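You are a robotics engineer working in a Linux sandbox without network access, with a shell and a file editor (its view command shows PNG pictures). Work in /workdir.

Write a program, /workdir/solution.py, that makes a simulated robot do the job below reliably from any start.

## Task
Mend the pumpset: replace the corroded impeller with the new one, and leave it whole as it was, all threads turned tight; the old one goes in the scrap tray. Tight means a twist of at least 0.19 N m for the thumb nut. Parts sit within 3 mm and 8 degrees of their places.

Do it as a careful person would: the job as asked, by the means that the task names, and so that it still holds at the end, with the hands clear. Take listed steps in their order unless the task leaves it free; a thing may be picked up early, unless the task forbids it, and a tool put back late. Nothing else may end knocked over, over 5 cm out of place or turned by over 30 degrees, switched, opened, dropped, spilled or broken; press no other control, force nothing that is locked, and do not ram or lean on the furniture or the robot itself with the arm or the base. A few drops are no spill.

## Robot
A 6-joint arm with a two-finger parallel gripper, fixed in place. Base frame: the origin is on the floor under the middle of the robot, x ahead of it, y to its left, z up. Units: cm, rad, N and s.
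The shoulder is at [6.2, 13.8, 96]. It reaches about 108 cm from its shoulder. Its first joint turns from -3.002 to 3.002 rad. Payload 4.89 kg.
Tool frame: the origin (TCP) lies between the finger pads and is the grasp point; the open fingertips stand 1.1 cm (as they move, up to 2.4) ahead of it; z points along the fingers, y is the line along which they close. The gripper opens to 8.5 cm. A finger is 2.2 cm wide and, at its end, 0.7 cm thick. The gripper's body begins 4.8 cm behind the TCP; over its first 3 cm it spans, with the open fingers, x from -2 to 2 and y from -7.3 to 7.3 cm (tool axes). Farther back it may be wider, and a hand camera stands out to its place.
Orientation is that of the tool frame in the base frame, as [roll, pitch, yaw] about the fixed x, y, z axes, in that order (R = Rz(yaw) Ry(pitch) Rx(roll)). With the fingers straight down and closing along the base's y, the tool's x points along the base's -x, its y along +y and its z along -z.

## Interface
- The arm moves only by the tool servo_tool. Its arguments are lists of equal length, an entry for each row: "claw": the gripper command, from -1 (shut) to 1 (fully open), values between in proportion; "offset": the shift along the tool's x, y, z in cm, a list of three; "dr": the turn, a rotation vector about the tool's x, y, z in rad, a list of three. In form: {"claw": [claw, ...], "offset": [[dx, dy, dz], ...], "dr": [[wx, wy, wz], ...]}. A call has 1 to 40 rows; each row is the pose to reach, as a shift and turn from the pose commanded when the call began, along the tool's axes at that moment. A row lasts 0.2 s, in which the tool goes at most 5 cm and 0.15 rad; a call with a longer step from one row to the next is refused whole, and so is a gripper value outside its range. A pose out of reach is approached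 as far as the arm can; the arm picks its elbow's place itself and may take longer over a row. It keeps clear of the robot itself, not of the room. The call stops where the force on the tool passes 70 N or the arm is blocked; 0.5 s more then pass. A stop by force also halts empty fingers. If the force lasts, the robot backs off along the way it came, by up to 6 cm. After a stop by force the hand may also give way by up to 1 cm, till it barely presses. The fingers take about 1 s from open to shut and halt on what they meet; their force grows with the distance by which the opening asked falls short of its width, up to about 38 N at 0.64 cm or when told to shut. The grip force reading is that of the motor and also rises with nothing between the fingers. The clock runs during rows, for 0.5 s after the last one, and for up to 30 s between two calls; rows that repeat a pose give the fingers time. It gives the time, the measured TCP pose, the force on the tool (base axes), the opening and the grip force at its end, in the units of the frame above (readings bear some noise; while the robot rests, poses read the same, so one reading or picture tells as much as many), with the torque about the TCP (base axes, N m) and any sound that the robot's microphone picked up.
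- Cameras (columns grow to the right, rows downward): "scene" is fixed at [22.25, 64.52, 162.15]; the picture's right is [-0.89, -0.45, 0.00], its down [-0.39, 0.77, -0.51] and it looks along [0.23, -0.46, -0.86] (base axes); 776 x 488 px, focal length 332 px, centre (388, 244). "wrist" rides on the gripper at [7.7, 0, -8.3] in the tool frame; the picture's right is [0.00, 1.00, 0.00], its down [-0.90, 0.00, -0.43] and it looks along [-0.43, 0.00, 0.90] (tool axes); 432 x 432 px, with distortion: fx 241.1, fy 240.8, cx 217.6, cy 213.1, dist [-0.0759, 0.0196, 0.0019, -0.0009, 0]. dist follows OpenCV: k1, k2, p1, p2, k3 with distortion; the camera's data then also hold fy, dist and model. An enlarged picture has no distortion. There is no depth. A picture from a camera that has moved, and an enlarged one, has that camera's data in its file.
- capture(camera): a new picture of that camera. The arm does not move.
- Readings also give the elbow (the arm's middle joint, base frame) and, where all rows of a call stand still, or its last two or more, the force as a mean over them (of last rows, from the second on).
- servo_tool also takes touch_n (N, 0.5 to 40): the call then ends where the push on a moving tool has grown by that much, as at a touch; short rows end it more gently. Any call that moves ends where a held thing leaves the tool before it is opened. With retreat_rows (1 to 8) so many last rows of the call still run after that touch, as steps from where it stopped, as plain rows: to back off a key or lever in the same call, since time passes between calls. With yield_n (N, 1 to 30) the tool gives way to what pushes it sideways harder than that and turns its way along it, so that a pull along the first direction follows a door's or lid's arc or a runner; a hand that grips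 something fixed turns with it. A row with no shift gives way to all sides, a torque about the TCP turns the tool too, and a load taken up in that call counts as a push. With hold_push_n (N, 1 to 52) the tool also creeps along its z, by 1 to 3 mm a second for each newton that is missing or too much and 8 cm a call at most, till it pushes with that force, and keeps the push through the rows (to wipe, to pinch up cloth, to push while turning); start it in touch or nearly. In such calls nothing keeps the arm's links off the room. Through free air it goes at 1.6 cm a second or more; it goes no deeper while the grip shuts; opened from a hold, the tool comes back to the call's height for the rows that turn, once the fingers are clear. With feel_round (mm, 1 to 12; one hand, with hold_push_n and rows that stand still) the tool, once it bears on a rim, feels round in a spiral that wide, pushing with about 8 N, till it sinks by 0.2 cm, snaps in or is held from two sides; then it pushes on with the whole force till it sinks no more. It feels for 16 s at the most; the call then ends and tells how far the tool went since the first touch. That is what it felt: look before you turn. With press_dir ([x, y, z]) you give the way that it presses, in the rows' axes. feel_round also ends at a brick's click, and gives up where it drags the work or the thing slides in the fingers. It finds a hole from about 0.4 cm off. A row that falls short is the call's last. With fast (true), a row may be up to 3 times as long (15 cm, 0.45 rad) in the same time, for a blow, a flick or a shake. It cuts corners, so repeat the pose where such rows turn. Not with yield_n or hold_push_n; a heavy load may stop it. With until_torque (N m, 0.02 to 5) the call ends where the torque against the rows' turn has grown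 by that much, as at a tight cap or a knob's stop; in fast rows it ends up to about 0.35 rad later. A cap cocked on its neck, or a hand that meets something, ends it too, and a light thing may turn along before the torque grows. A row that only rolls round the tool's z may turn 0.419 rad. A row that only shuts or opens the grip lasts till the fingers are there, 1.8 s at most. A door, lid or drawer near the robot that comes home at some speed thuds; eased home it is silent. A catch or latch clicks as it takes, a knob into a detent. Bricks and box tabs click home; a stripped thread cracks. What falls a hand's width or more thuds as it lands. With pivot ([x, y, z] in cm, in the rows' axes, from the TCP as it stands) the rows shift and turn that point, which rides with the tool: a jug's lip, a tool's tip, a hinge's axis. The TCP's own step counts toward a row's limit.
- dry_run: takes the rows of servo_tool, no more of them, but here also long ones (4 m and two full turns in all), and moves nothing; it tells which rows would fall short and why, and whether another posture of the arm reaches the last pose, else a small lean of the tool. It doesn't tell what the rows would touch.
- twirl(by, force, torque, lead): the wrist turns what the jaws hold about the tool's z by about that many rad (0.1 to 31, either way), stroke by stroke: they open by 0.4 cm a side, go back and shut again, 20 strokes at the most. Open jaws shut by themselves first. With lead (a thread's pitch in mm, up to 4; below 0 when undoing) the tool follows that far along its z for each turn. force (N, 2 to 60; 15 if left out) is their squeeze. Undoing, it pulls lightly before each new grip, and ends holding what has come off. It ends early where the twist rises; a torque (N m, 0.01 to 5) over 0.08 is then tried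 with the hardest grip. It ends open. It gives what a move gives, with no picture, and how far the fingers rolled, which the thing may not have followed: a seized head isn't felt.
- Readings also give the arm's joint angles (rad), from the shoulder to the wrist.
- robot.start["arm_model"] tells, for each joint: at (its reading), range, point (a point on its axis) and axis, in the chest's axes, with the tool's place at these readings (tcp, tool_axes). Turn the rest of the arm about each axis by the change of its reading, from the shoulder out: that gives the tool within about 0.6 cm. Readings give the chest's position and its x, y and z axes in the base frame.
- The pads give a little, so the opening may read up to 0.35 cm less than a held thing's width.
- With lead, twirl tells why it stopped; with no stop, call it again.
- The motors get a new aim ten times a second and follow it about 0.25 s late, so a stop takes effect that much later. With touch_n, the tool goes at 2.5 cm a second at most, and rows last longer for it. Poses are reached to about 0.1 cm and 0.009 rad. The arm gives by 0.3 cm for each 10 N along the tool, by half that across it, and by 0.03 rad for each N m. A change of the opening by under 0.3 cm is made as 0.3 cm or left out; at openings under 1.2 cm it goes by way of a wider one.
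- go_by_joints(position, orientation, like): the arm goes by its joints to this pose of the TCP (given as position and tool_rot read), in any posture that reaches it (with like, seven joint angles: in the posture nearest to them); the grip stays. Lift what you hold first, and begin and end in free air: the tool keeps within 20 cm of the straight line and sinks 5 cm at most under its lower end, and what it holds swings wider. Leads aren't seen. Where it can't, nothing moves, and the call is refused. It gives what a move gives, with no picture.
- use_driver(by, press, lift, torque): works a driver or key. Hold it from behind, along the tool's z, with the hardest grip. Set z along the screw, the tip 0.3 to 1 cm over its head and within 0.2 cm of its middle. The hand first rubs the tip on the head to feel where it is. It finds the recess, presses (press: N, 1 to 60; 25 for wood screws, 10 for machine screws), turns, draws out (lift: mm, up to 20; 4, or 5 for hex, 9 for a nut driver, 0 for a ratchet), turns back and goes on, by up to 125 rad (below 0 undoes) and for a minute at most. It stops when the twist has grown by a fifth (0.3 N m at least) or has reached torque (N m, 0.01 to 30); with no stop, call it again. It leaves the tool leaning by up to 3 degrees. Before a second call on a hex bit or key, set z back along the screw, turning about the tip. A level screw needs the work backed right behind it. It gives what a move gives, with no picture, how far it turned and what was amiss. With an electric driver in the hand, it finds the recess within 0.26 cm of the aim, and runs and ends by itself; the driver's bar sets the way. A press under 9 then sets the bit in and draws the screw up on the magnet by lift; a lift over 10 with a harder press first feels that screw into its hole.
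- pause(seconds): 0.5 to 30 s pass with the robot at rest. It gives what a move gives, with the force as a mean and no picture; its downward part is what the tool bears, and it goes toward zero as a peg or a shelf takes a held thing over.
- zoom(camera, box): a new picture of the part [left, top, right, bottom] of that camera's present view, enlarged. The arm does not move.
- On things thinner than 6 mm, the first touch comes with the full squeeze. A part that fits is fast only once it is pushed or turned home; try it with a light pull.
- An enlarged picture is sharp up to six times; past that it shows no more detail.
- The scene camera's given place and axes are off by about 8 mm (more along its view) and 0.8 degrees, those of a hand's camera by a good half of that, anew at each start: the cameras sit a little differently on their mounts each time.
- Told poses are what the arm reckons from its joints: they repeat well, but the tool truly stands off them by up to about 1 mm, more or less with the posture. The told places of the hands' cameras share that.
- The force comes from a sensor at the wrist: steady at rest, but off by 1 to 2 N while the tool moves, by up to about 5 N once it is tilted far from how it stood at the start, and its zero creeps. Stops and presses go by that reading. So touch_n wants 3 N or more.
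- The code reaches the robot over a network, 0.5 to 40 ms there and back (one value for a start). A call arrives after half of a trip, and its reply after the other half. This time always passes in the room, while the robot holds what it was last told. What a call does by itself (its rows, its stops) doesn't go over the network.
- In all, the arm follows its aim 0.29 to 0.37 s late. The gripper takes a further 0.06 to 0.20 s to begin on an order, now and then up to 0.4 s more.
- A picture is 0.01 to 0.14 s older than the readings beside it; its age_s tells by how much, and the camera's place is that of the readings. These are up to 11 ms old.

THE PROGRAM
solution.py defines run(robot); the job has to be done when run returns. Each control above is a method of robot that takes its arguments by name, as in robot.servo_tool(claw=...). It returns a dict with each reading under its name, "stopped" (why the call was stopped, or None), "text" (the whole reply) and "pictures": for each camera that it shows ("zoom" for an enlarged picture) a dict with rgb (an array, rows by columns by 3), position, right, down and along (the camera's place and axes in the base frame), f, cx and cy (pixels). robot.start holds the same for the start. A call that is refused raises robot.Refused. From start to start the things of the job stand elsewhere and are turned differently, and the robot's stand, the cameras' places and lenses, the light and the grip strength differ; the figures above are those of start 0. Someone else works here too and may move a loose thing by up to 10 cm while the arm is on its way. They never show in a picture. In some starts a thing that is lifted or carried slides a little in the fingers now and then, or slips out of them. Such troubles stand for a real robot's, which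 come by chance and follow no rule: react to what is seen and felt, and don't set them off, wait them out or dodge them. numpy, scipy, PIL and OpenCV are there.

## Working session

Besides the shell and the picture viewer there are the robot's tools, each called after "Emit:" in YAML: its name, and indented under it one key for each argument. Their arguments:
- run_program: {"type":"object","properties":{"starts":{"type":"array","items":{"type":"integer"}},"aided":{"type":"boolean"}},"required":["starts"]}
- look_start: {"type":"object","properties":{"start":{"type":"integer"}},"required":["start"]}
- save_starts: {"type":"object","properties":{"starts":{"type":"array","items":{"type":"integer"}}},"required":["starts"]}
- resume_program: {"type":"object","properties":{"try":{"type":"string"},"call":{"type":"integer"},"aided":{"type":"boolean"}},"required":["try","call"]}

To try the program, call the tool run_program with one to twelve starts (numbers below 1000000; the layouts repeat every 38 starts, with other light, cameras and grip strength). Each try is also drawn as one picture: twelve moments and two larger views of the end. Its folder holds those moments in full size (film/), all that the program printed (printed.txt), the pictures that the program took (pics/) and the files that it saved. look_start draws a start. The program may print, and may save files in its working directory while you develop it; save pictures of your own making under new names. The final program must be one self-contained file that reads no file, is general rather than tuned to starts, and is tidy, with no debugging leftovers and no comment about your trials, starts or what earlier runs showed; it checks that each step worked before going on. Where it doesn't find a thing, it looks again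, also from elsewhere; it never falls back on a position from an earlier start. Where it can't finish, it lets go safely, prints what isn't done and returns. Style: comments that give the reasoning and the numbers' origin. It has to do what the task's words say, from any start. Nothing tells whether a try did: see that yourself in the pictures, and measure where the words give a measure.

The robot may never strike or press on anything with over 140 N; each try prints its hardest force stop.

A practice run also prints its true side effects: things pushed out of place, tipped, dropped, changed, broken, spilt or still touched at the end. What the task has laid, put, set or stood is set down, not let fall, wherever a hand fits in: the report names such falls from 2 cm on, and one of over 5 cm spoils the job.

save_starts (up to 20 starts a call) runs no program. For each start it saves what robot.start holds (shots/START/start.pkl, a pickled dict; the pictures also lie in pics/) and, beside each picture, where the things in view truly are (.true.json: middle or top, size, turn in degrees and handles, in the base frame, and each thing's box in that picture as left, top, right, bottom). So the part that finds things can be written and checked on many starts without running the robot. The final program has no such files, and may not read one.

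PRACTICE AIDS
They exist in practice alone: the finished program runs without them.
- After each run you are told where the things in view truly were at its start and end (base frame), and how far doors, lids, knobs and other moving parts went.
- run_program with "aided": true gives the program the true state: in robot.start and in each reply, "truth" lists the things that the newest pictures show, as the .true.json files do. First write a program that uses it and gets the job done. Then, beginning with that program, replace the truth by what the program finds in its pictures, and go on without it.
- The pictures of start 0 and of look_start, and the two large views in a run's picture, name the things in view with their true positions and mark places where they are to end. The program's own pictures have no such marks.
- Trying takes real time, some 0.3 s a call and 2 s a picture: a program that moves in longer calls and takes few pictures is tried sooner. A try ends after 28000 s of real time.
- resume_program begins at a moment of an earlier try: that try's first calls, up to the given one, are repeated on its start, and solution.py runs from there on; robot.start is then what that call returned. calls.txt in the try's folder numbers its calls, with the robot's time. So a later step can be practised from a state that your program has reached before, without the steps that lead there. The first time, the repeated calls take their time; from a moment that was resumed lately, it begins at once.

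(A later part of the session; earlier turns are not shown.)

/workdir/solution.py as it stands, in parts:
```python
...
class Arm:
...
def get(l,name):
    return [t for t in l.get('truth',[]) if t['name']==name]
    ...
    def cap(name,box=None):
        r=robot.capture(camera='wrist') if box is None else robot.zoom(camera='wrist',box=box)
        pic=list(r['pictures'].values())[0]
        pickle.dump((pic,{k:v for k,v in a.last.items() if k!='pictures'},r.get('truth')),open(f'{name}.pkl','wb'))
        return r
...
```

```bash
cd /workdir/runs; for s in 1 3 8 11; do echo == $s; grep -v pull 011_start$s/log.txt | sed "s/array//; s/stopped in row//" | cut -c1-150 | awk '/^carry|^set|^start/{printf "%s | ", $0; if(/^set/)print ""; next}{print}' | sed -E 's/, \[[0-9., ]+\]\)//g; s/\[\]//g; s/ +/ /g'; grep pull 011_start$s/log.txt | sed -E 's/.* p \[[^,]*,[^,]*, ([0-9.]*)\].* F \[[^,]*,[^,]*, ([-0-9.]*)\].*/\1:\2/' | tr '\n' ' '; echo; done
```

```text
== 1
start 65.8 w 2.52 (([-0.02, -0.05, 2.19]), 0 | carry 66.9 w 2.52 (([-0.01, -0.05, 2.19]), 0 | carry 68.6 w 2.52 (([0.05, 0.03, 2.23]), 0 | carry 70.5 w 2.52 (([ 0.06, -0. , 2.23]), 0 | set 73.6 w 2.52 (([ 0.08, -0.03, 2.16]), 0 13: the force on the tool changed b | 
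start 144.4 w 2.48 (([-0.04, -0.07, 2.14]), 1 | carry 145.5 w 2.48 (([-0.06, -0.04, 2.1 ]), 1 | carry 147.6 w 2.48 (([-0.01, -0.03, 2.14]), 1 | carry 149.5 w 2.48 (([-0.04, -0.05, 2.17]), 1 | set 152.6 w 2.48 (([-0.02, -0.07, 2.13]), 0 13: the force on the tool changed b | 
start 224.1 w 2.44 (([ 0.05, -0.04, 2.18]), 1 | carry 225.2 w 2.44 (([ 0.02, -0.05, 2.14]), 1 | carry 227.2 w 2.44 (([ 0.05, -0.04, 2.2 ]), 1 | carry 229.1 w 2.44 (([-0.01, -0.01, 2.19]), 1 | set 232.3 w 2.4 (([ 0.03, -0.03, 2.16]), 1 13: the force on the tool changed b | 
start 242.4 w 3.28 (([ 0.01, -0.01, 2.06]), 0 ['mean force: [0.27, 1.28, 1.05]'] | carry 243.7 w 3.28 (([ 0.02, -0.01, 2.11]), 0 | carry 246.2 w 3.28 (([ 0.05, -0.01, 2.12]), 0 | carry 248.1 w 3.28 (([0.06, 0. , 2.05]), 0 | set 251.2 w 3.28 (([ 0.01, -0.07, 2.07]), 0 13: the force on the tool changed b | 
start 274.4 w 2.16 (([-0.01, -0.08, 2.16]), 0 | carry 275.5 w 2.16 (([ 0. , -0.08, 2.19]), 0 | carry 277.8 w 2.16 (([ 0.03, -0.1 , 2.21]), 0 | carry 279.6 w 2.16 (([-0.05, -0.01, 2.2 ]), 0 | set 282.2 w 2.16 (([ 0.02, -0.1 , 2.6 ]), 0 10: the force on the tool changed b | 
 new impeller [74.4, 16.2, 75.2] 160.0 0 [74.0, 76.4]
 pump cover [29.7, 24.1, 75.2] -90.0 0 [74.0, 76.3]
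 thumb nut [42.1, 13.8, 75.2] 65.0 0 [74.0, 76.4]
 thumb nut [41.3, 20.7, 75.2] 69.0 0 [74.0, 76.4]
 thumb nut [40.3, 27.5, 75.2] 77.0 0 [74.0, 76.4]
 corroded impeller [59.0, 46.8, 75.6] -93.0 0 [74.4, 76.8]
92.58:-5.8 92.66:-13.4 92.99:-15.9 93.37:-15.9 94.47:-1.9 94.9:-1.4 95.28:-1.9 95.66:-1.9 
== 3
start 68.8 w 2.4 (([-0.03, 0.12, 2.14]), 1 | carry 69.8 w 2.4 (([-0.07, 0.08, 2.11]), 0 | carry 71.5 w 2.4 (([-0.05, 0.11, 2.11]), 0 | carry 73.3 w 2.4 (([-0.1 , 0.05, 2.18]), 0 | set 76.4 w 2.4 (([-0.08, 0.05, 2.15]), 0 13: the force on the tool changed b | 
start 148.6 w 2.53 (([0.02, 0.14, 2.13]), 0 | carry 149.7 w 2.53 (([0.02, 0.1 , 2.14]), 0 | carry 151.7 w 2.53 (([0.01, 0.01, 2.13]), 0 | carry 153.3 w 0.0 (([0.19, 0.12, 5.34]), 0 6: the held thing left the tool; th | LOST
 new impeller [66.0, 48.8, 75.2] -123.0 0 [74.0, 76.4]
 pump cover [55.5, 62.6, 91.4] -45.0 0 [90.2, 92.6]
 thumb nut [45.7, 48.3, 75.2] 156.0 0 [74.0, 76.4]
 thumb nut [40.7, 53.3, 75.2] 102.0 0 [74.0, 76.4]
 thumb nut [54.3, 67.1, 92.1] -45.0 0 [90.9, 93.3]
start 221.7 w 2.49 (([0.12, 0.12, 2.14]), 0 | carry 222.7 w 2.49 (([0.07, 0.16, 2.07]), 0 | carry 224.8 w 2.4 (([-0.01, 0.12, 2. ]), 0 | carry 226.6 w 2.4 (([-0.04, 0.01, 2.04]), 0 | set 229.8 w 2.4 (([-0.04, 0.07, 2.02]), 0 13: the force on the tool changed b | 
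start 239.7 w 3.28 (([0.03, 0.09, 2.16]), 0 ['mean force: [0.81, -1.3, 0.3]'] | carry 240.9 w 3.28 (([-0.02, 0.12, 2.24]), 0 | carry 243.4 w 3.28 (([-0.07, 0.01, 2.19]), 0 | carry 245.2 w 3.28 (([-0.07, 0.07, 2.38]), 0 | set 248.2 w 3.28 (([-0.05, 0.1 , 2.34]), 0 12: the force on the tool changed b | 
start 270.8 w 2.2 (([-0.07, 0.16, 2.35]), 0 | carry 271.9 w 2.2 (([-0.09, 0.11, 2.31]), 0 | carry 274.1 w 2.2 (([-0.04, 0.1 , 2.32]), 0 | carry 275.9 w 2.2 (([-0.01, 0.13, 2.38]), 1 | set 278.7 w 2.2 (([0.04, 0.12, 2.35]), 0 11: the force on the tool changed b | 
 new impeller [66.0, 48.8, 75.2] -123.0 0 [74.0, 76.4]
 pump cover [29.4, 49.7, 75.2] -41.0 0 [74.0, 76.3]
 thumb nut [45.7, 48.3, 75.2] 156.0 0 [74.0, 76.4]
 thumb nut [40.7, 53.3, 75.2] 102.0 0 [74.0, 76.4]
 thumb nut [36.2, 58.6, 75.2] 110.0 0 [74.0, 76.4]
 corroded impeller [36.6, 82.1, 75.6] -45.0 0 [74.4, 76.8]
92.75:-7.3 92.97:-10.7 93.27:-10.8 93.83:-8.8 94.7:-1.9 95.12:-2.0 95.54:-2.1 95.95:-1.8 
== 8
start 66.7 w 2.48 (([ 0.02, -0.03, 2.15]), 0 | carry 67.9 w 2.48 (([ 0.03, -0.04, 2.2 ]), 0 | carry 69.6 w 2.48 (([-0.01, -0.05, 2.11]), 0 | carry 71.5 w 2.48 (([-0.02, 0.04, 2.15]), 0 | set 74.7 w 2.48 (([ 0.01, -0. , 2.18]), 0 13: the force on the tool changed b | 
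start 145.6 w 2.48 (([-0.07, -0.01, 2.11]), 0 | carry 146.7 w 2.48 (([-0.08, -0.11, 2.04]), 0 | carry 148.8 w 2.48 (([-0.07, -0.08, 2.06]), 0 | carry 150.8 w 2.48 (([-0.15, -0.04, 2.07]), 0 | set 154.0 w 2.48 (([-0.05, -0.02, 2.09]), 0 13: the force on the tool changed b | 
start 225.6 w 2.52 (([-0.12, -0.07, 2.08]), 1 | carry 226.8 w 2.52 (([-0.13, -0.1 , 2.12]), 0 | carry 228.9 w 2.52 (([-0.17, 0. , 2.1 ]), 0 | carry 230.8 w 2.52 (([-0.12, -0.02, 2.07]), 0 | set 234.0 w 2.52 (([-0.16, -0.06, 2.11]), 0 13: the force on the tool changed b | 
start 244.2 w 3.28 (([0.02, 0. , 2.04]), 0 ['mean force: [-0.56, 0.33, 0.38]'] | carry 245.5 w 3.28 (([ 0.04, -0.05, 2.06]), 0 | carry 248.0 w 3.28 (([0.07, 0.01, 2.04]), 0 | carry 249.9 w 3.28 (([ 0.06, -0.08, 2.04]), 0 | set 253.2 w 3.28 (([-0. , -0.01, 2.04]), 0 13: the force on the tool changed b | 
start 276.6 w 2.2 (([-0.03, -0.04, 2.23]), 0 | carry 277.7 w 2.2 (([-0.01, -0.04, 2.26]), 0 | carry 280.2 w 2.2 (([-0.01, 0. , 2.18]), 0 | carry 282.1 w 2.2 (([-0.07, -0.05, 2.18]), 0 | set 285.1 w 2.2 (([ 0. , -0.05, 2.22]), 0 12: the force on the tool changed b | 
 new impeller [57.0, 42.9, 75.2] 176.0 0 [74.0, 76.4]
 pump cover [25.9, 46.1, 75.2] -45.0 0 [74.0, 76.3]
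 thumb nut [42.1, 44.6, 75.2] 115.0 0 [74.0, 76.4]
 thumb nut [37.4, 49.8, 75.2] 117.0 0 [74.0, 76.4]
 thumb nut [32.8, 55.1, 75.2] 119.0 0 [74.0, 76.4]
 corroded impeller [33.2, 78.5, 75.6] -45.0 0 [74.4, 76.8]
92.61:-6.2 92.62:-13.6 93.06:-17.5 93.39:-18.8 94.52:-1.8 94.95:-1.8 95.33:-1.9 95.73:-1.7 
== 11
start 67.4 w 2.52 (([ 0.03, -0.02, 2.13]), 0 | carry 68.5 w 2.52 (([ 0.03, -0.05, 2.11]), 0 | carry 70.2 w 2.52 (([-0.01, -0.04, 2.18]), 0 | carry 72.0 w 2.52 (([0.01, 0.02, 2.13]), 0 | set 75.2 w 2.52 (([ 0.04, -0.02, 2.12]), 0 13: the force on the tool changed b | 
start 146.4 w 2.52 (([-0.01, -0.06, 2.08]), 0 | carry 147.5 w 2.52 (([-0.04, -0.03, 2.06]), 0 | carry 149.6 w 2.52 (([-0.1 , 0.01, 2.07]), 0 | carry 151.5 w 2.52 (([-0.05, -0. , 2.13]), 0 | set 154.8 w 2.52 (([-0.09, -0.04, 2.09]), 0 14: the force on the tool changed b | 
start 226.5 w 2.55 (([0.02, 0. , 2.12]), 0 | carry 227.6 w 2.55 (([0.08, 0.01, 2.11]), 0 | carry 229.5 w 2.55 (([0.09, 0.04, 2.11]), 0 | carry 231.4 w 2.55 (([ 0.08, -0.03, 2.12]), 0 | set 234.6 w 2.55 (([ 0.09, -0.05, 2.11]), 0 13: the force on the tool changed b | 
start 244.9 w 3.28 (([0.02, 0. , 2.1 ]), 0 ['mean force: [0.17, -0.5, 0.49]'] | carry 246.2 w 3.28 (([-0.01, 0. , 2.16]), 0 | carry 248.7 w 3.28 (([ 0. , -0.04, 2.19]), 0 | carry 250.6 w 3.28 (([0.06, 0. , 2.17]), 0 | set 253.8 w 3.28 (([0.01, 0.05, 2.13]), 0 13: the force on the tool changed b | 
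start 276.8 w 2.21 (([-0.07, -0.02, 2.2 ]), 0 | carry 277.9 w 2.16 (([-0.1 , -0.03, 2.16]), 0 | carry 280.2 w 2.16 (([-0.06, -0.07, 2.18]), 0 | carry 282.1 w 2.16 (([-0.06, -0. , 2.17]), 0 | set 285.0 w 2.16 (([-0.07, 0.04, 2.19]), 0 12: the force on the tool changed b | 
 new impeller [53.9, 35.0, 75.2] -27.0 0 [74.0, 76.4]
 pump cover [32.1, 47.8, 75.2] -45.0 0 [74.0, 76.3]
 thumb nut [48.3, 45.3, 75.2] 114.0 0 [74.0, 76.4]
 thumb nut [44.0, 50.7, 75.2] 114.0 0 [74.0, 76.4]
 thumb nut [39.4, 56.1, 75.2] 118.0 0 [74.0, 76.4]
 corroded impeller [40.4, 78.5, 75.6] -45.0 0 [74.4, 76.8]
92.6:-7.0 92.78:-16.3 93.24:-16.8 94.28:-1.1 94.51:-1.6 94.94:-2.0 95.35:-1.6 95.8:-2.0 
```

```bash
cd /workdir; cat > dev/pm.py <<'E'
import sys, cv2, numpy as np, pickle
out=sys.argv[1]; cols=int(sys.argv[2]); sz=int(sys.argv[3]); fs=sys.argv[4:]
ims=[]
for f in fs:
    im=pickle.load(open(f,'rb'))[0]['rgb'][...,::-1]; h,w=im.shape[:2]; k=sz/max(h,w); im=cv2.resize(im,(int(w*k),int(h*k)),interpolation=cv2.INTER_CUBIC if k>1 else cv2.INTER_AREA)
    c=np.zeros((sz,sz,3),np.uint8); c[:im.shape[0],:im.shape[1]]=im
    cv2.putText(c,'/'.join(f.split('/')[-2:])[-34:],(4,14),0,0.45,(0,255,0),1); ims.append(c)
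while len(ims)%cols: ims.append(ims[0]*0)
cv2.imwrite(out,np.vstack([np.hstack(ims[r*cols:(r+1)*cols]) for r in range(len(ims)//cols)]))
E
cd runs; python3 ../dev/pm.py ../dev/m.jpg 5 380 010_start{5,1,9}/{ovL,ovR,cal0,cal2,hi}.pkl 010_start{5,1,3,4,7}/impB.pkl
```

```text
(no output)
```

View /workdir/dev/m.jpg

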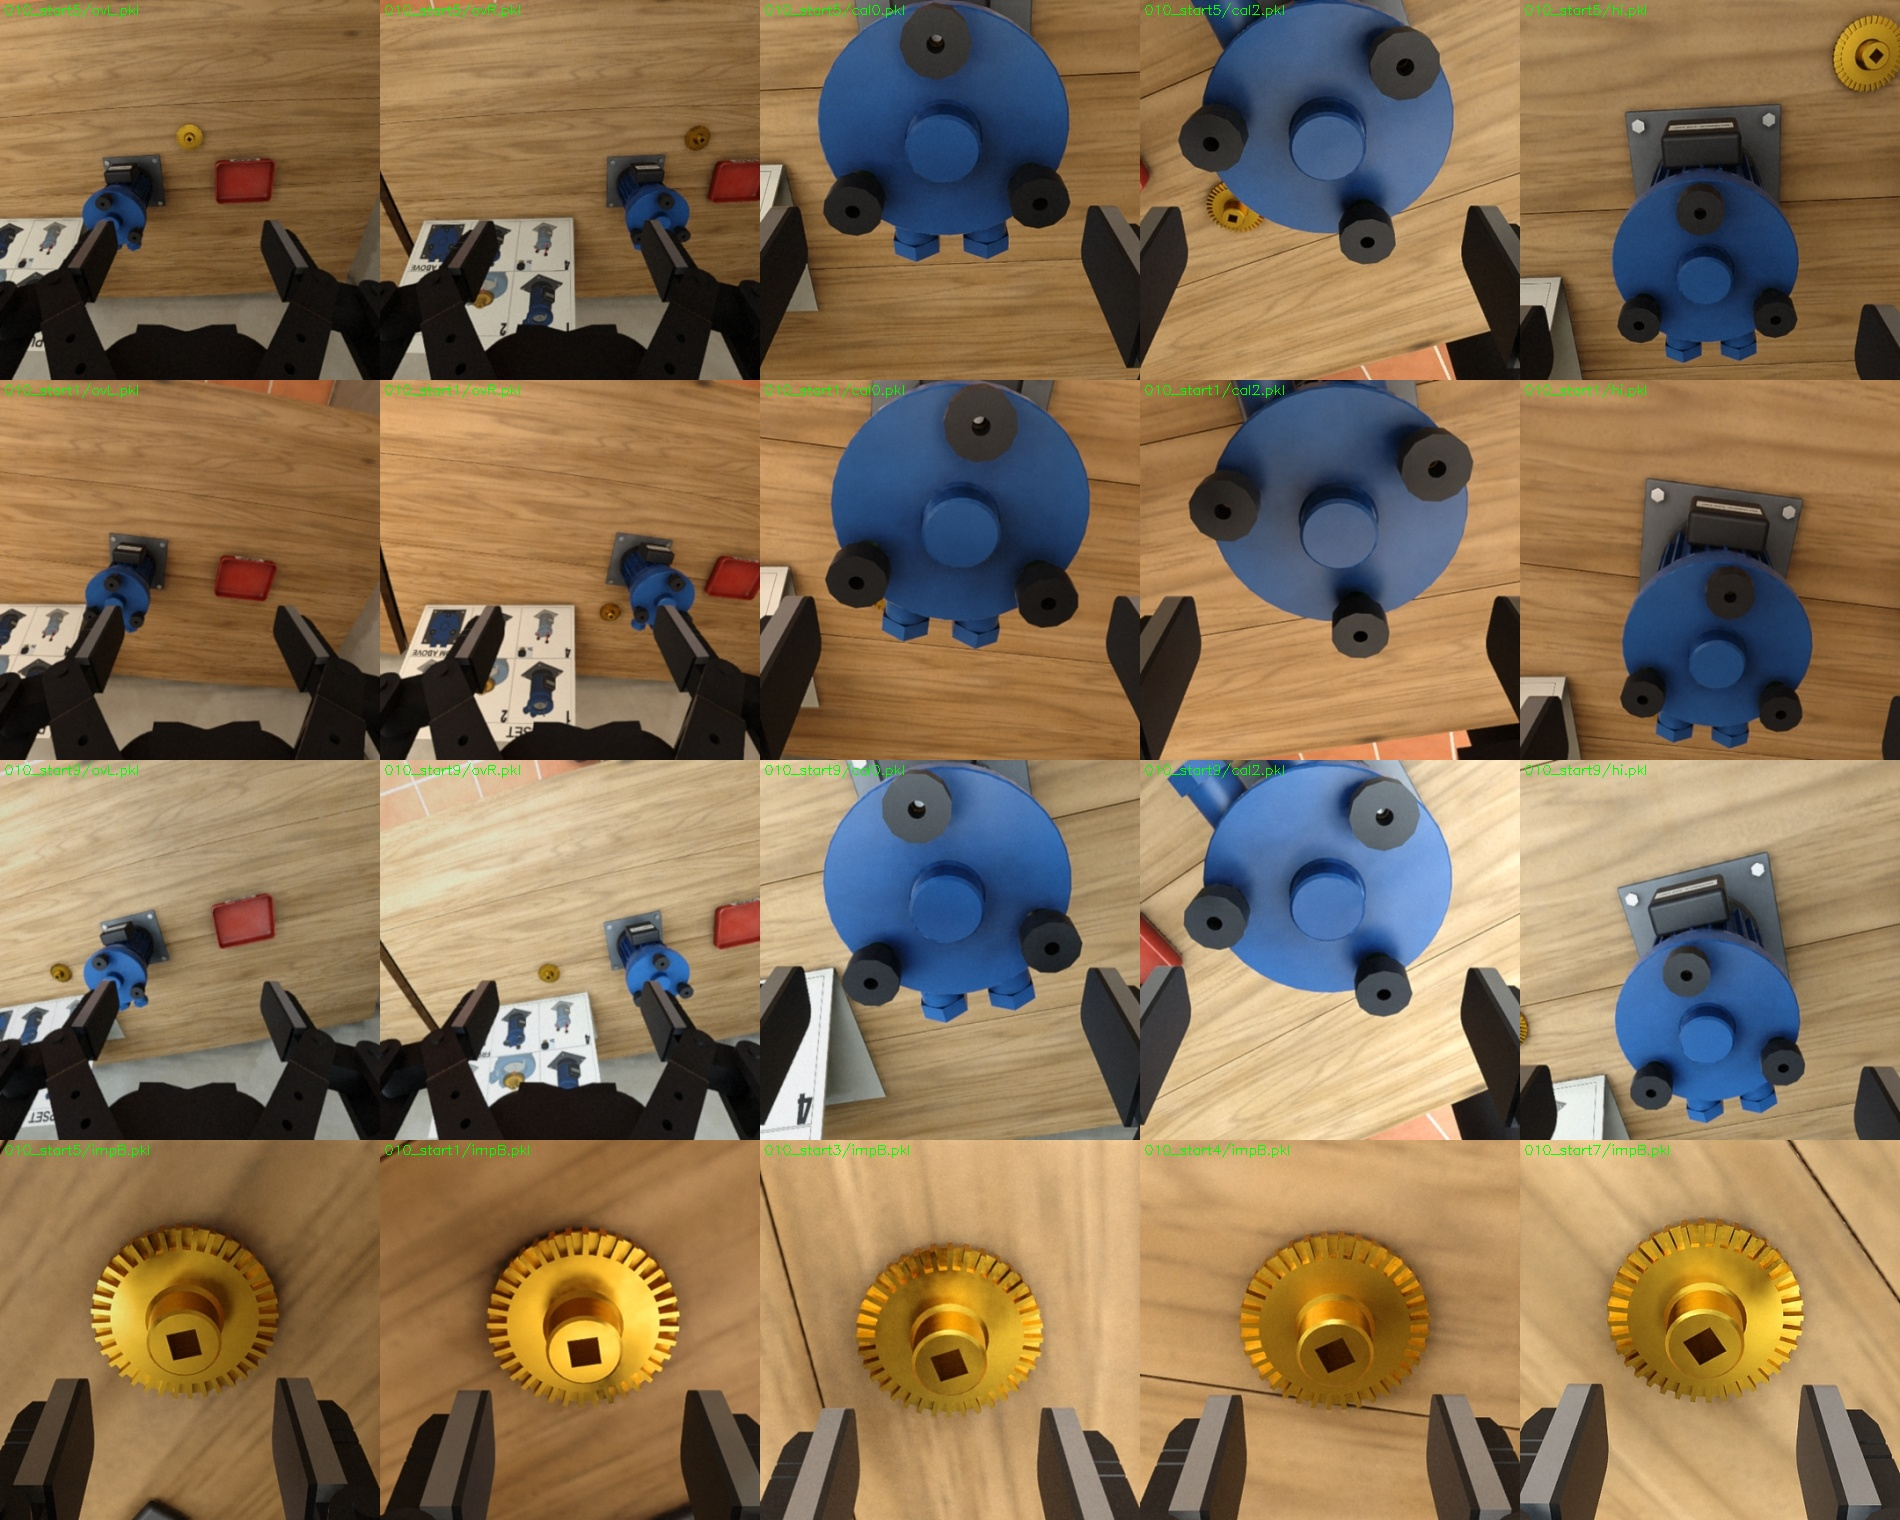

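```bash
cd /workdir; python3 - <<'E'
s=open('runs/010_start0/solution.py').read()
i=s.index("    I=np.array(get(a.last,'new impeller')")
s=s[:i]
s=s.replace("cap('hi',[118,90,318,290])","cap('hi',[118,90,318,290]); cap('ovC')").replace("[0,1.4,2.8,0,-1.4,-2.8]","[0,2.1,0,-2.1]").replace("if k!=3: cap(f'cal{k}',[108,130,328,350])","if k!=2: cap(f'cal{k}',[103,115,333,345])")
open('solution.py','w').write(s)
E
tail -12 solution.py
```

```text
        r=robot.capture(camera='wrist') if box is None else robot.zoom(camera='wrist',box=box)
        pic=list(r['pictures'].values())[0]; note(r)
        pickle.dump((pic,{k:v for k,v in a.last.items() if k!='pictures'},r.get('truth')),open(f'{name}.pkl','wb'))
    a.go(P-e*14+s*14+Z*114,down(yaw),hold=2); cap('ovL')
    a.go(P-e*14-s*16+Z*114,down(yaw),hold=2); cap('ovR')
    a.go(P-e*6+Z*106,down(yaw),hold=2); cap('hi',[118,90,318,290]); cap('ovC')
    a.go(P+Z*99,down(yaw),hold=2)
    for k,dy in enumerate([0,2.1,0,-2.1]):
        a.go(P+Z*99,down(yaw+dy),hold=2)
        if k!=2: cap(f'cal{k}',[103,115,333,345])
    a.go(P+Z*99,down(yaw))
    pickle.dump(tr,open('truth.pkl','wb'))
```

Emit:
run_program:
  starts: [12,13,14,15,16,18,19,20,22,24,25,29]
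  aided: true

```text
start 12: the program ran to its end; ended at 27 s after 16 calls; force stops 0; side effects: none; picture: runs/012_start12/film.png
truly, at the start (base frame, cm): new impeller middle [51.5, 63.1, 75.2], turned 16.0 degrees; pump cover middle [62.6, 55.5, 91.4], turned -45.0 degrees; thumb nut middle [59.3, 52.2, 92.1], turned -45.0 degrees; thumb nut middle [67.1, 54.3, 92.1], turned -45.0 degrees; thumb nut middle [61.4, 60.0, 92.1], turned -45.0 degrees; scrap tray top [43.8, 75.0, 74.4], turned -45.0 degrees
truly, at the end (base frame, cm): new impeller middle [51.5, 63.1, 75.2], turned 16.0 degrees; pump cover middle [62.6, 55.5, 91.4], turned -45.0 degrees; thumb nut middle [59.3, 52.2, 92.1], turned -45.0 degrees; thumb nut middle [67.1, 54.3, 92.1], turned -45.0 degrees; thumb nut middle [61.4, 60.0, 92.1], turned -45.0 degrees; scrap tray top [43.8, 75.0, 74.4], turned -45.0 degrees; leaflet middle [94.2, 58.5, 87.3], turned -64.0 degrees; scrap tray middle [43.8, 75.0, 75.2], turned -45.0 degrees

start 13: the program ran to its end; ended at 26 s after 16 calls; force stops 0; side effects: none; picture: runs/012_start13/film.png
truly, at the start (base frame, cm): new impeller middle [47.3, 50.6, 75.2], turned -40.0 degrees; pump cover middle [62.6, 48.4, 91.4], turned -45.0 degrees; thumb nut middle [59.3, 45.1, 92.1], turned -45.0 degrees; thumb nut middle [67.1, 47.2, 92.1], turned -45.0 degrees; thumb nut middle [61.4, 53.0, 92.1], turned -45.0 degrees; scrap tray top [43.8, 67.9, 74.4], turned -45.0 degrees
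truly, at the end (base frame, cm): new impeller middle [47.3, 50.6, 75.2], turned -40.0 degrees; pump cover middle [62.6, 48.4, 91.4], turned -45.0 degrees; thumb nut middle [59.3, 45.1, 92.1], turned -45.0 degrees; thumb nut middle [67.1, 47.2, 92.1], turned -45.0 degrees; thumb nut middle [61.4, 53.0, 92.1], turned -45.0 degrees; scrap tray top [43.8, 67.9, 74.4], turned -45.0 degrees; scrap tray middle [43.8, 67.9, 75.2], turned -45.0 degrees; leaflet middle [102.9, 42.2, 87.3], turned -41.0 degrees

start 14: the program ran to its end; ended at 26 s after 16 calls; force stops 0; side effects: none; picture: runs/012_start14/film.png
truly, at the start (base frame, cm): new impeller middle [68.7, 42.1, 75.2], turned 90.0 degrees; pump cover middle [66.1, 59.0, 91.4], turned -45.0 degrees; thumb nut middle [62.8, 55.7, 92.1], turned -45.0 degrees; thumb nut middle [70.7, 57.8, 92.1], turned -45.0 degrees; thumb nut middle [64.9, 63.6, 92.1], turned -45.0 degrees; scrap tray top [47.4, 78.5, 74.4], turned -45.0 degrees
truly, at the end (base frame, cm): new impeller middle [68.7, 42.1, 75.2], turned 90.0 degrees; pump cover middle [66.1, 59.0, 91.4], turned -45.0 degrees; thumb nut middle [62.8, 55.7, 92.1], turned -45.0 degrees; thumb nut middle [70.7, 57.8, 92.1], turned -45.0 degrees; thumb nut middle [64.9, 63.6, 92.1], turned -45.0 degrees; scrap tray top [47.4, 78.5, 74.4], turned -45.0 degrees; scrap tray middle [47.4, 78.5, 75.2], turned -45.0 degrees; leaflet middle [99.8, 70.0, 87.3], turned -46.0 degrees

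start 15: the program ran to its end; ended at 26 s after 16 calls; force stops 0; side effects: none; picture: runs/012_start15/film.png
truly, at the start (base frame, cm): new impeller middle [70.9, 57.3, 75.2], turned -51.0 degrees; pump cover middle [55.5, 62.6, 91.4], turned -45.0 degrees; thumb nut middle [52.2, 59.3, 92.1], turned -45.0 degrees; thumb nut middle [60.0, 61.4, 92.1], turned -45.0 degrees; thumb nut middle [54.3, 67.1, 92.1], turned -45.0 degrees; scrap tray top [36.8, 82.0, 74.4], turned -45.0 degrees
truly, at the end (base frame, cm): new impeller middle [70.9, 57.3, 75.2], turned -51.0 degrees; pump cover middle [55.5, 62.6, 91.4], turned -45.0 degrees; thumb nut middle [52.2, 59.3, 92.1], turned -45.0 degrees; thumb nut middle [60.0, 61.4, 92.1], turned -45.0 degrees; thumb nut middle [54.3, 67.1, 92.1], turned -45.0 degrees; scrap tray top [36.8, 82.0, 74.4], turned -45.0 degrees; scrap tray middle [36.8, 82.0, 75.2], turned -45.0 degrees; leaflet middle [88.0, 67.6, 87.3], turned -31.0 degrees

start 16: the program ran to its end; ended at 26 s after 16 calls; force stops 0; side effects: none; picture: runs/012_start16/film.png
truly, at the start (base frame, cm): new impeller middle [44.7, 39.7, 75.2], turned -8.0 degrees; pump cover middle [62.6, 48.5, 91.4], turned -45.0 degrees; thumb nut middle [59.2, 45.1, 92.1], turned -45.0 degrees; thumb nut middle [67.1, 47.2, 92.1], turned -45.0 degrees; thumb nut middle [61.3, 53.0, 92.1], turned -45.0 degrees; scrap tray top [43.8, 67.9, 74.4], turned -45.0 degrees
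truly, at the end (base frame, cm): new impeller middle [44.7, 39.7, 75.2], turned -8.0 degrees; pump cover middle [62.6, 48.5, 91.4], turned -45.0 degrees; thumb nut middle [59.2, 45.1, 92.1], turned -45.0 degrees; thumb nut middle [67.1, 47.2, 92.1], turned -45.0 degrees; thumb nut middle [61.3, 53.0, 92.1], turned -45.0 degrees; scrap tray top [43.8, 67.9, 74.4], turned -45.0 degrees; scrap tray middle [43.8, 67.9, 75.2], turned -45.0 degrees; leaflet middle [100.1, 48.8, 87.3], turned -34.0 degrees

start 18: the program ran to its end; ended at 26 s after 16 calls; force stops 0; side effects: none; picture: runs/012_start18/film.png
truly, at the start (base frame, cm): new impeller middle [68.0, 41.9, 75.2], turned 93.0 degrees; pump cover middle [55.5, 62.6, 91.4], turned -45.0 degrees; thumb nut middle [52.2, 59.3, 92.1], turned -45.0 degrees; thumb nut middle [60.0, 61.4, 92.1], turned -45.0 degrees; thumb nut middle [54.3, 67.1, 92.1], turned -45.0 degrees; scrap tray top [36.7, 82.0, 74.4], turned -45.0 degrees
truly, at the end (base frame, cm): new impeller middle [68.0, 41.9, 75.2], turned 93.0 degrees; pump cover middle [55.5, 62.6, 91.4], turned -45.0 degrees; thumb nut middle [52.2, 59.3, 92.1], turned -45.0 degrees; thumb nut middle [60.0, 61.4, 92.1], turned -45.0 degrees; thumb nut middle [54.3, 67.1, 92.1], turned -45.0 degrees; scrap tray top [36.7, 82.0, 74.4], turned -45.0 degrees; scrap tray middle [36.7, 82.0, 75.2], turned -45.0 degrees; leaflet middle [95.7, 58.6, 87.3], turned -51.0 degrees

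start 19: the program ran to its end; ended at 27 s after 16 calls; force stops 0; side effects: none; picture: runs/012_start19/film.png
truly, at the start (base frame, cm): new impeller middle [103.3, -5.4, 75.2], turned -98.0 degrees; pump cover middle [88.5, 5.0, 91.4], turned -90.0 degrees; thumb nut middle [83.8, 5.0, 92.1], turned -90.0 degrees; thumb nut middle [90.9, 0.9, 92.1], turned -90.0 degrees; thumb nut middle [90.9, 9.1, 92.1], turned -90.0 degrees; scrap tray top [89.0, 32.0, 74.4], turned -90.0 degrees
truly, at the end (base frame, cm): new impeller middle [103.3, -5.4, 75.2], turned -98.0 degrees; pump cover middle [88.5, 5.0, 91.4], turned -90.0 degrees; thumb nut middle [83.8, 5.0, 92.1], turned -90.0 degrees; thumb nut middle [90.9, 0.9, 92.1], turned -90.0 degrees; thumb nut middle [90.9, 9.1, 92.1], turned -90.0 degrees; scrap tray top [89.0, 32.0, 74.4], turned -90.0 degrees; scrap tray middle [89.0, 32.0, 75.2], turned -90.0 degrees; leaflet middle [107.4, -32.6, 87.3], turned -98.0 degrees

start 20: the program ran to its end; ended at 28 s after 16 calls; force stops 0; side effects: none; picture: runs/012_start20/film.png
truly, at the start (base frame, cm): new impeller middle [78.4, 36.2, 75.2], turned 1.0 degrees; pump cover middle [66.1, 44.9, 91.4], turned -45.0 degrees; thumb nut middle [62.8, 41.6, 92.1], turned -45.0 degrees; thumb nut middle [70.6, 43.7, 92.1], turned -45.0 degrees; thumb nut middle [64.9, 49.5, 92.1], turned -45.0 degrees; scrap tray top [47.4, 64.4, 74.4], turned -45.0 degrees
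truly, at the end (base frame, cm): new impeller middle [78.4, 36.2, 75.2], turned 1.0 degrees; pump cover middle [66.1, 44.9, 91.4], turned -45.0 degrees; thumb nut middle [62.8, 41.6, 92.1], turned -45.0 degrees; thumb nut middle [70.6, 43.7, 92.1], turned -45.0 degrees; thumb nut middle [64.9, 49.5, 92.1], turned -45.0 degrees; scrap tray top [47.4, 64.4, 74.4], turned -45.0 degrees; scrap tray middle [47.4, 64.4, 75.2], turned -45.0 degrees; leaflet middle [102.8, 44.4, 87.3], turned -54.0 degrees

start 22: the program ran to its end; ended at 26 s after 16 calls; force stops 0; side effects: none; picture: runs/012_start22/film.png
truly, at the start (base frame, cm): new impeller middle [87.6, 22.0, 75.2], turned -179.0 degrees; pump cover middle [73.5, 25.0, 91.4], turned -90.0 degrees; thumb nut middle [68.8, 25.0, 92.1], turned -90.0 degrees; thumb nut middle [75.9, 20.9, 92.1], turned -90.0 degrees; thumb nut middle [75.9, 29.1, 92.1], turned -90.0 degrees; scrap tray top [74.0, 52.0, 74.4], turned -90.0 degrees
truly, at the end (base frame, cm): new impeller middle [87.6, 22.0, 75.2], turned -179.0 degrees; pump cover middle [73.5, 25.0, 91.4], turned -90.0 degrees; thumb nut middle [68.8, 25.0, 92.1], turned -90.0 degrees; thumb nut middle [75.9, 20.9, 92.1], turned -90.0 degrees; thumb nut middle [75.9, 29.1, 92.1], turned -90.0 degrees; scrap tray top [74.0, 52.0, 74.4], turned -90.0 degrees; scrap tray middle [74.0, 52.0, 75.2], turned -90.0 degrees

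start 24: the program ran to its end; ended at 27 s after 16 calls; force stops 0; side effects: none; picture: runs/012_start24/film.png
truly, at the start (base frame, cm): new impeller middle [80.2, 42.6, 75.2], turned -74.0 degrees; pump cover middle [69.6, 55.5, 91.4], turned -45.0 degrees; thumb nut middle [66.3, 52.2, 92.1], turned -45.0 degrees; thumb nut middle [74.2, 54.3, 92.1], turned -45.0 degrees; thumb nut middle [68.4, 60.0, 92.1], turned -45.0 degrees; scrap tray top [50.9, 75.0, 74.4], turned -45.0 degrees
truly, at the end (base frame, cm): new impeller middle [80.2, 42.6, 75.2], turned -74.0 degrees; pump cover middle [69.6, 55.5, 91.4], turned -45.0 degrees; thumb nut middle [66.3, 52.2, 92.1], turned -45.0 degrees; thumb nut middle [74.2, 54.3, 92.1], turned -45.0 degrees; thumb nut middle [68.4, 60.0, 92.1], turned -45.0 degrees; scrap tray top [50.9, 75.0, 74.4], turned -45.0 degrees; scrap tray middle [50.9, 75.0, 75.2], turned -45.0 degrees; leaflet middle [102.8, 58.3, 87.3], turned -49.0 degrees

start 25: the program ran to its end; ended at 26 s after 16 calls; force stops 0; side effects: none; picture: runs/012_start25/film.png
truly, at the start (base frame, cm): new impeller middle [50.4, 40.9, 75.2], turned -161.0 degrees; pump cover middle [55.5, 55.5, 91.4], turned -45.0 degrees; thumb nut middle [52.2, 52.2, 92.1], turned -45.0 degrees; thumb nut middle [60.0, 54.3, 92.1], turned -45.0 degrees; thumb nut middle [54.3, 60.1, 92.1], turned -45.0 degrees; scrap tray top [36.7, 75.0, 74.4], turned -45.0 degrees
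truly, at the end (base frame, cm): new impeller middle [50.4, 40.9, 75.2], turned -161.0 degrees; pump cover middle [55.5, 55.5, 91.4], turned -45.0 degrees; thumb nut middle [52.2, 52.2, 92.1], turned -45.0 degrees; thumb nut middle [60.0, 54.3, 92.1], turned -45.0 degrees; thumb nut middle [54.3, 60.1, 92.1], turned -45.0 degrees; scrap tray top [36.7, 75.0, 74.4], turned -45.0 degrees; scrap tray middle [36.7, 75.0, 75.2], turned -45.0 degrees; leaflet middle [91.9, 51.3, 87.3], turned -48.0 degrees

start 29: the program ran to its end; ended at 27 s after 16 calls; force stops 0; side effects: none; picture: runs/012_start29/film.png
truly, at the start (base frame, cm): new impeller middle [79.8, 39.1, 75.2], turned 31.0 degrees; pump cover middle [66.1, 44.9, 91.4], turned -45.0 degrees; thumb nut middle [62.8, 41.6, 92.1], turned -45.0 degrees; thumb nut middle [70.6, 43.7, 92.1], turned -45.0 degrees; thumb nut middle [64.9, 49.5, 92.1], turned -45.0 degrees; scrap tray top [47.4, 64.4, 74.4], turned -45.0 degrees
truly, at the end (base frame, cm): new impeller middle [79.8, 39.1, 75.2], turned 31.0 degrees; pump cover middle [66.1, 44.9, 91.4], turned -45.0 degrees; thumb nut middle [62.8, 41.6, 92.1], turned -45.0 degrees; thumb nut middle [70.6, 43.7, 92.1], turned -45.0 degrees; thumb nut middle [64.9, 49.5, 92.1], turned -45.0 degrees; scrap tray top [47.4, 64.4, 74.4], turned -45.0 degrees; leaflet middle [96.1, 51.5, 87.3], turned -39.0 degrees; scrap tray middle [47.4, 64.4, 75.2], turned -45.0 degrees
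```

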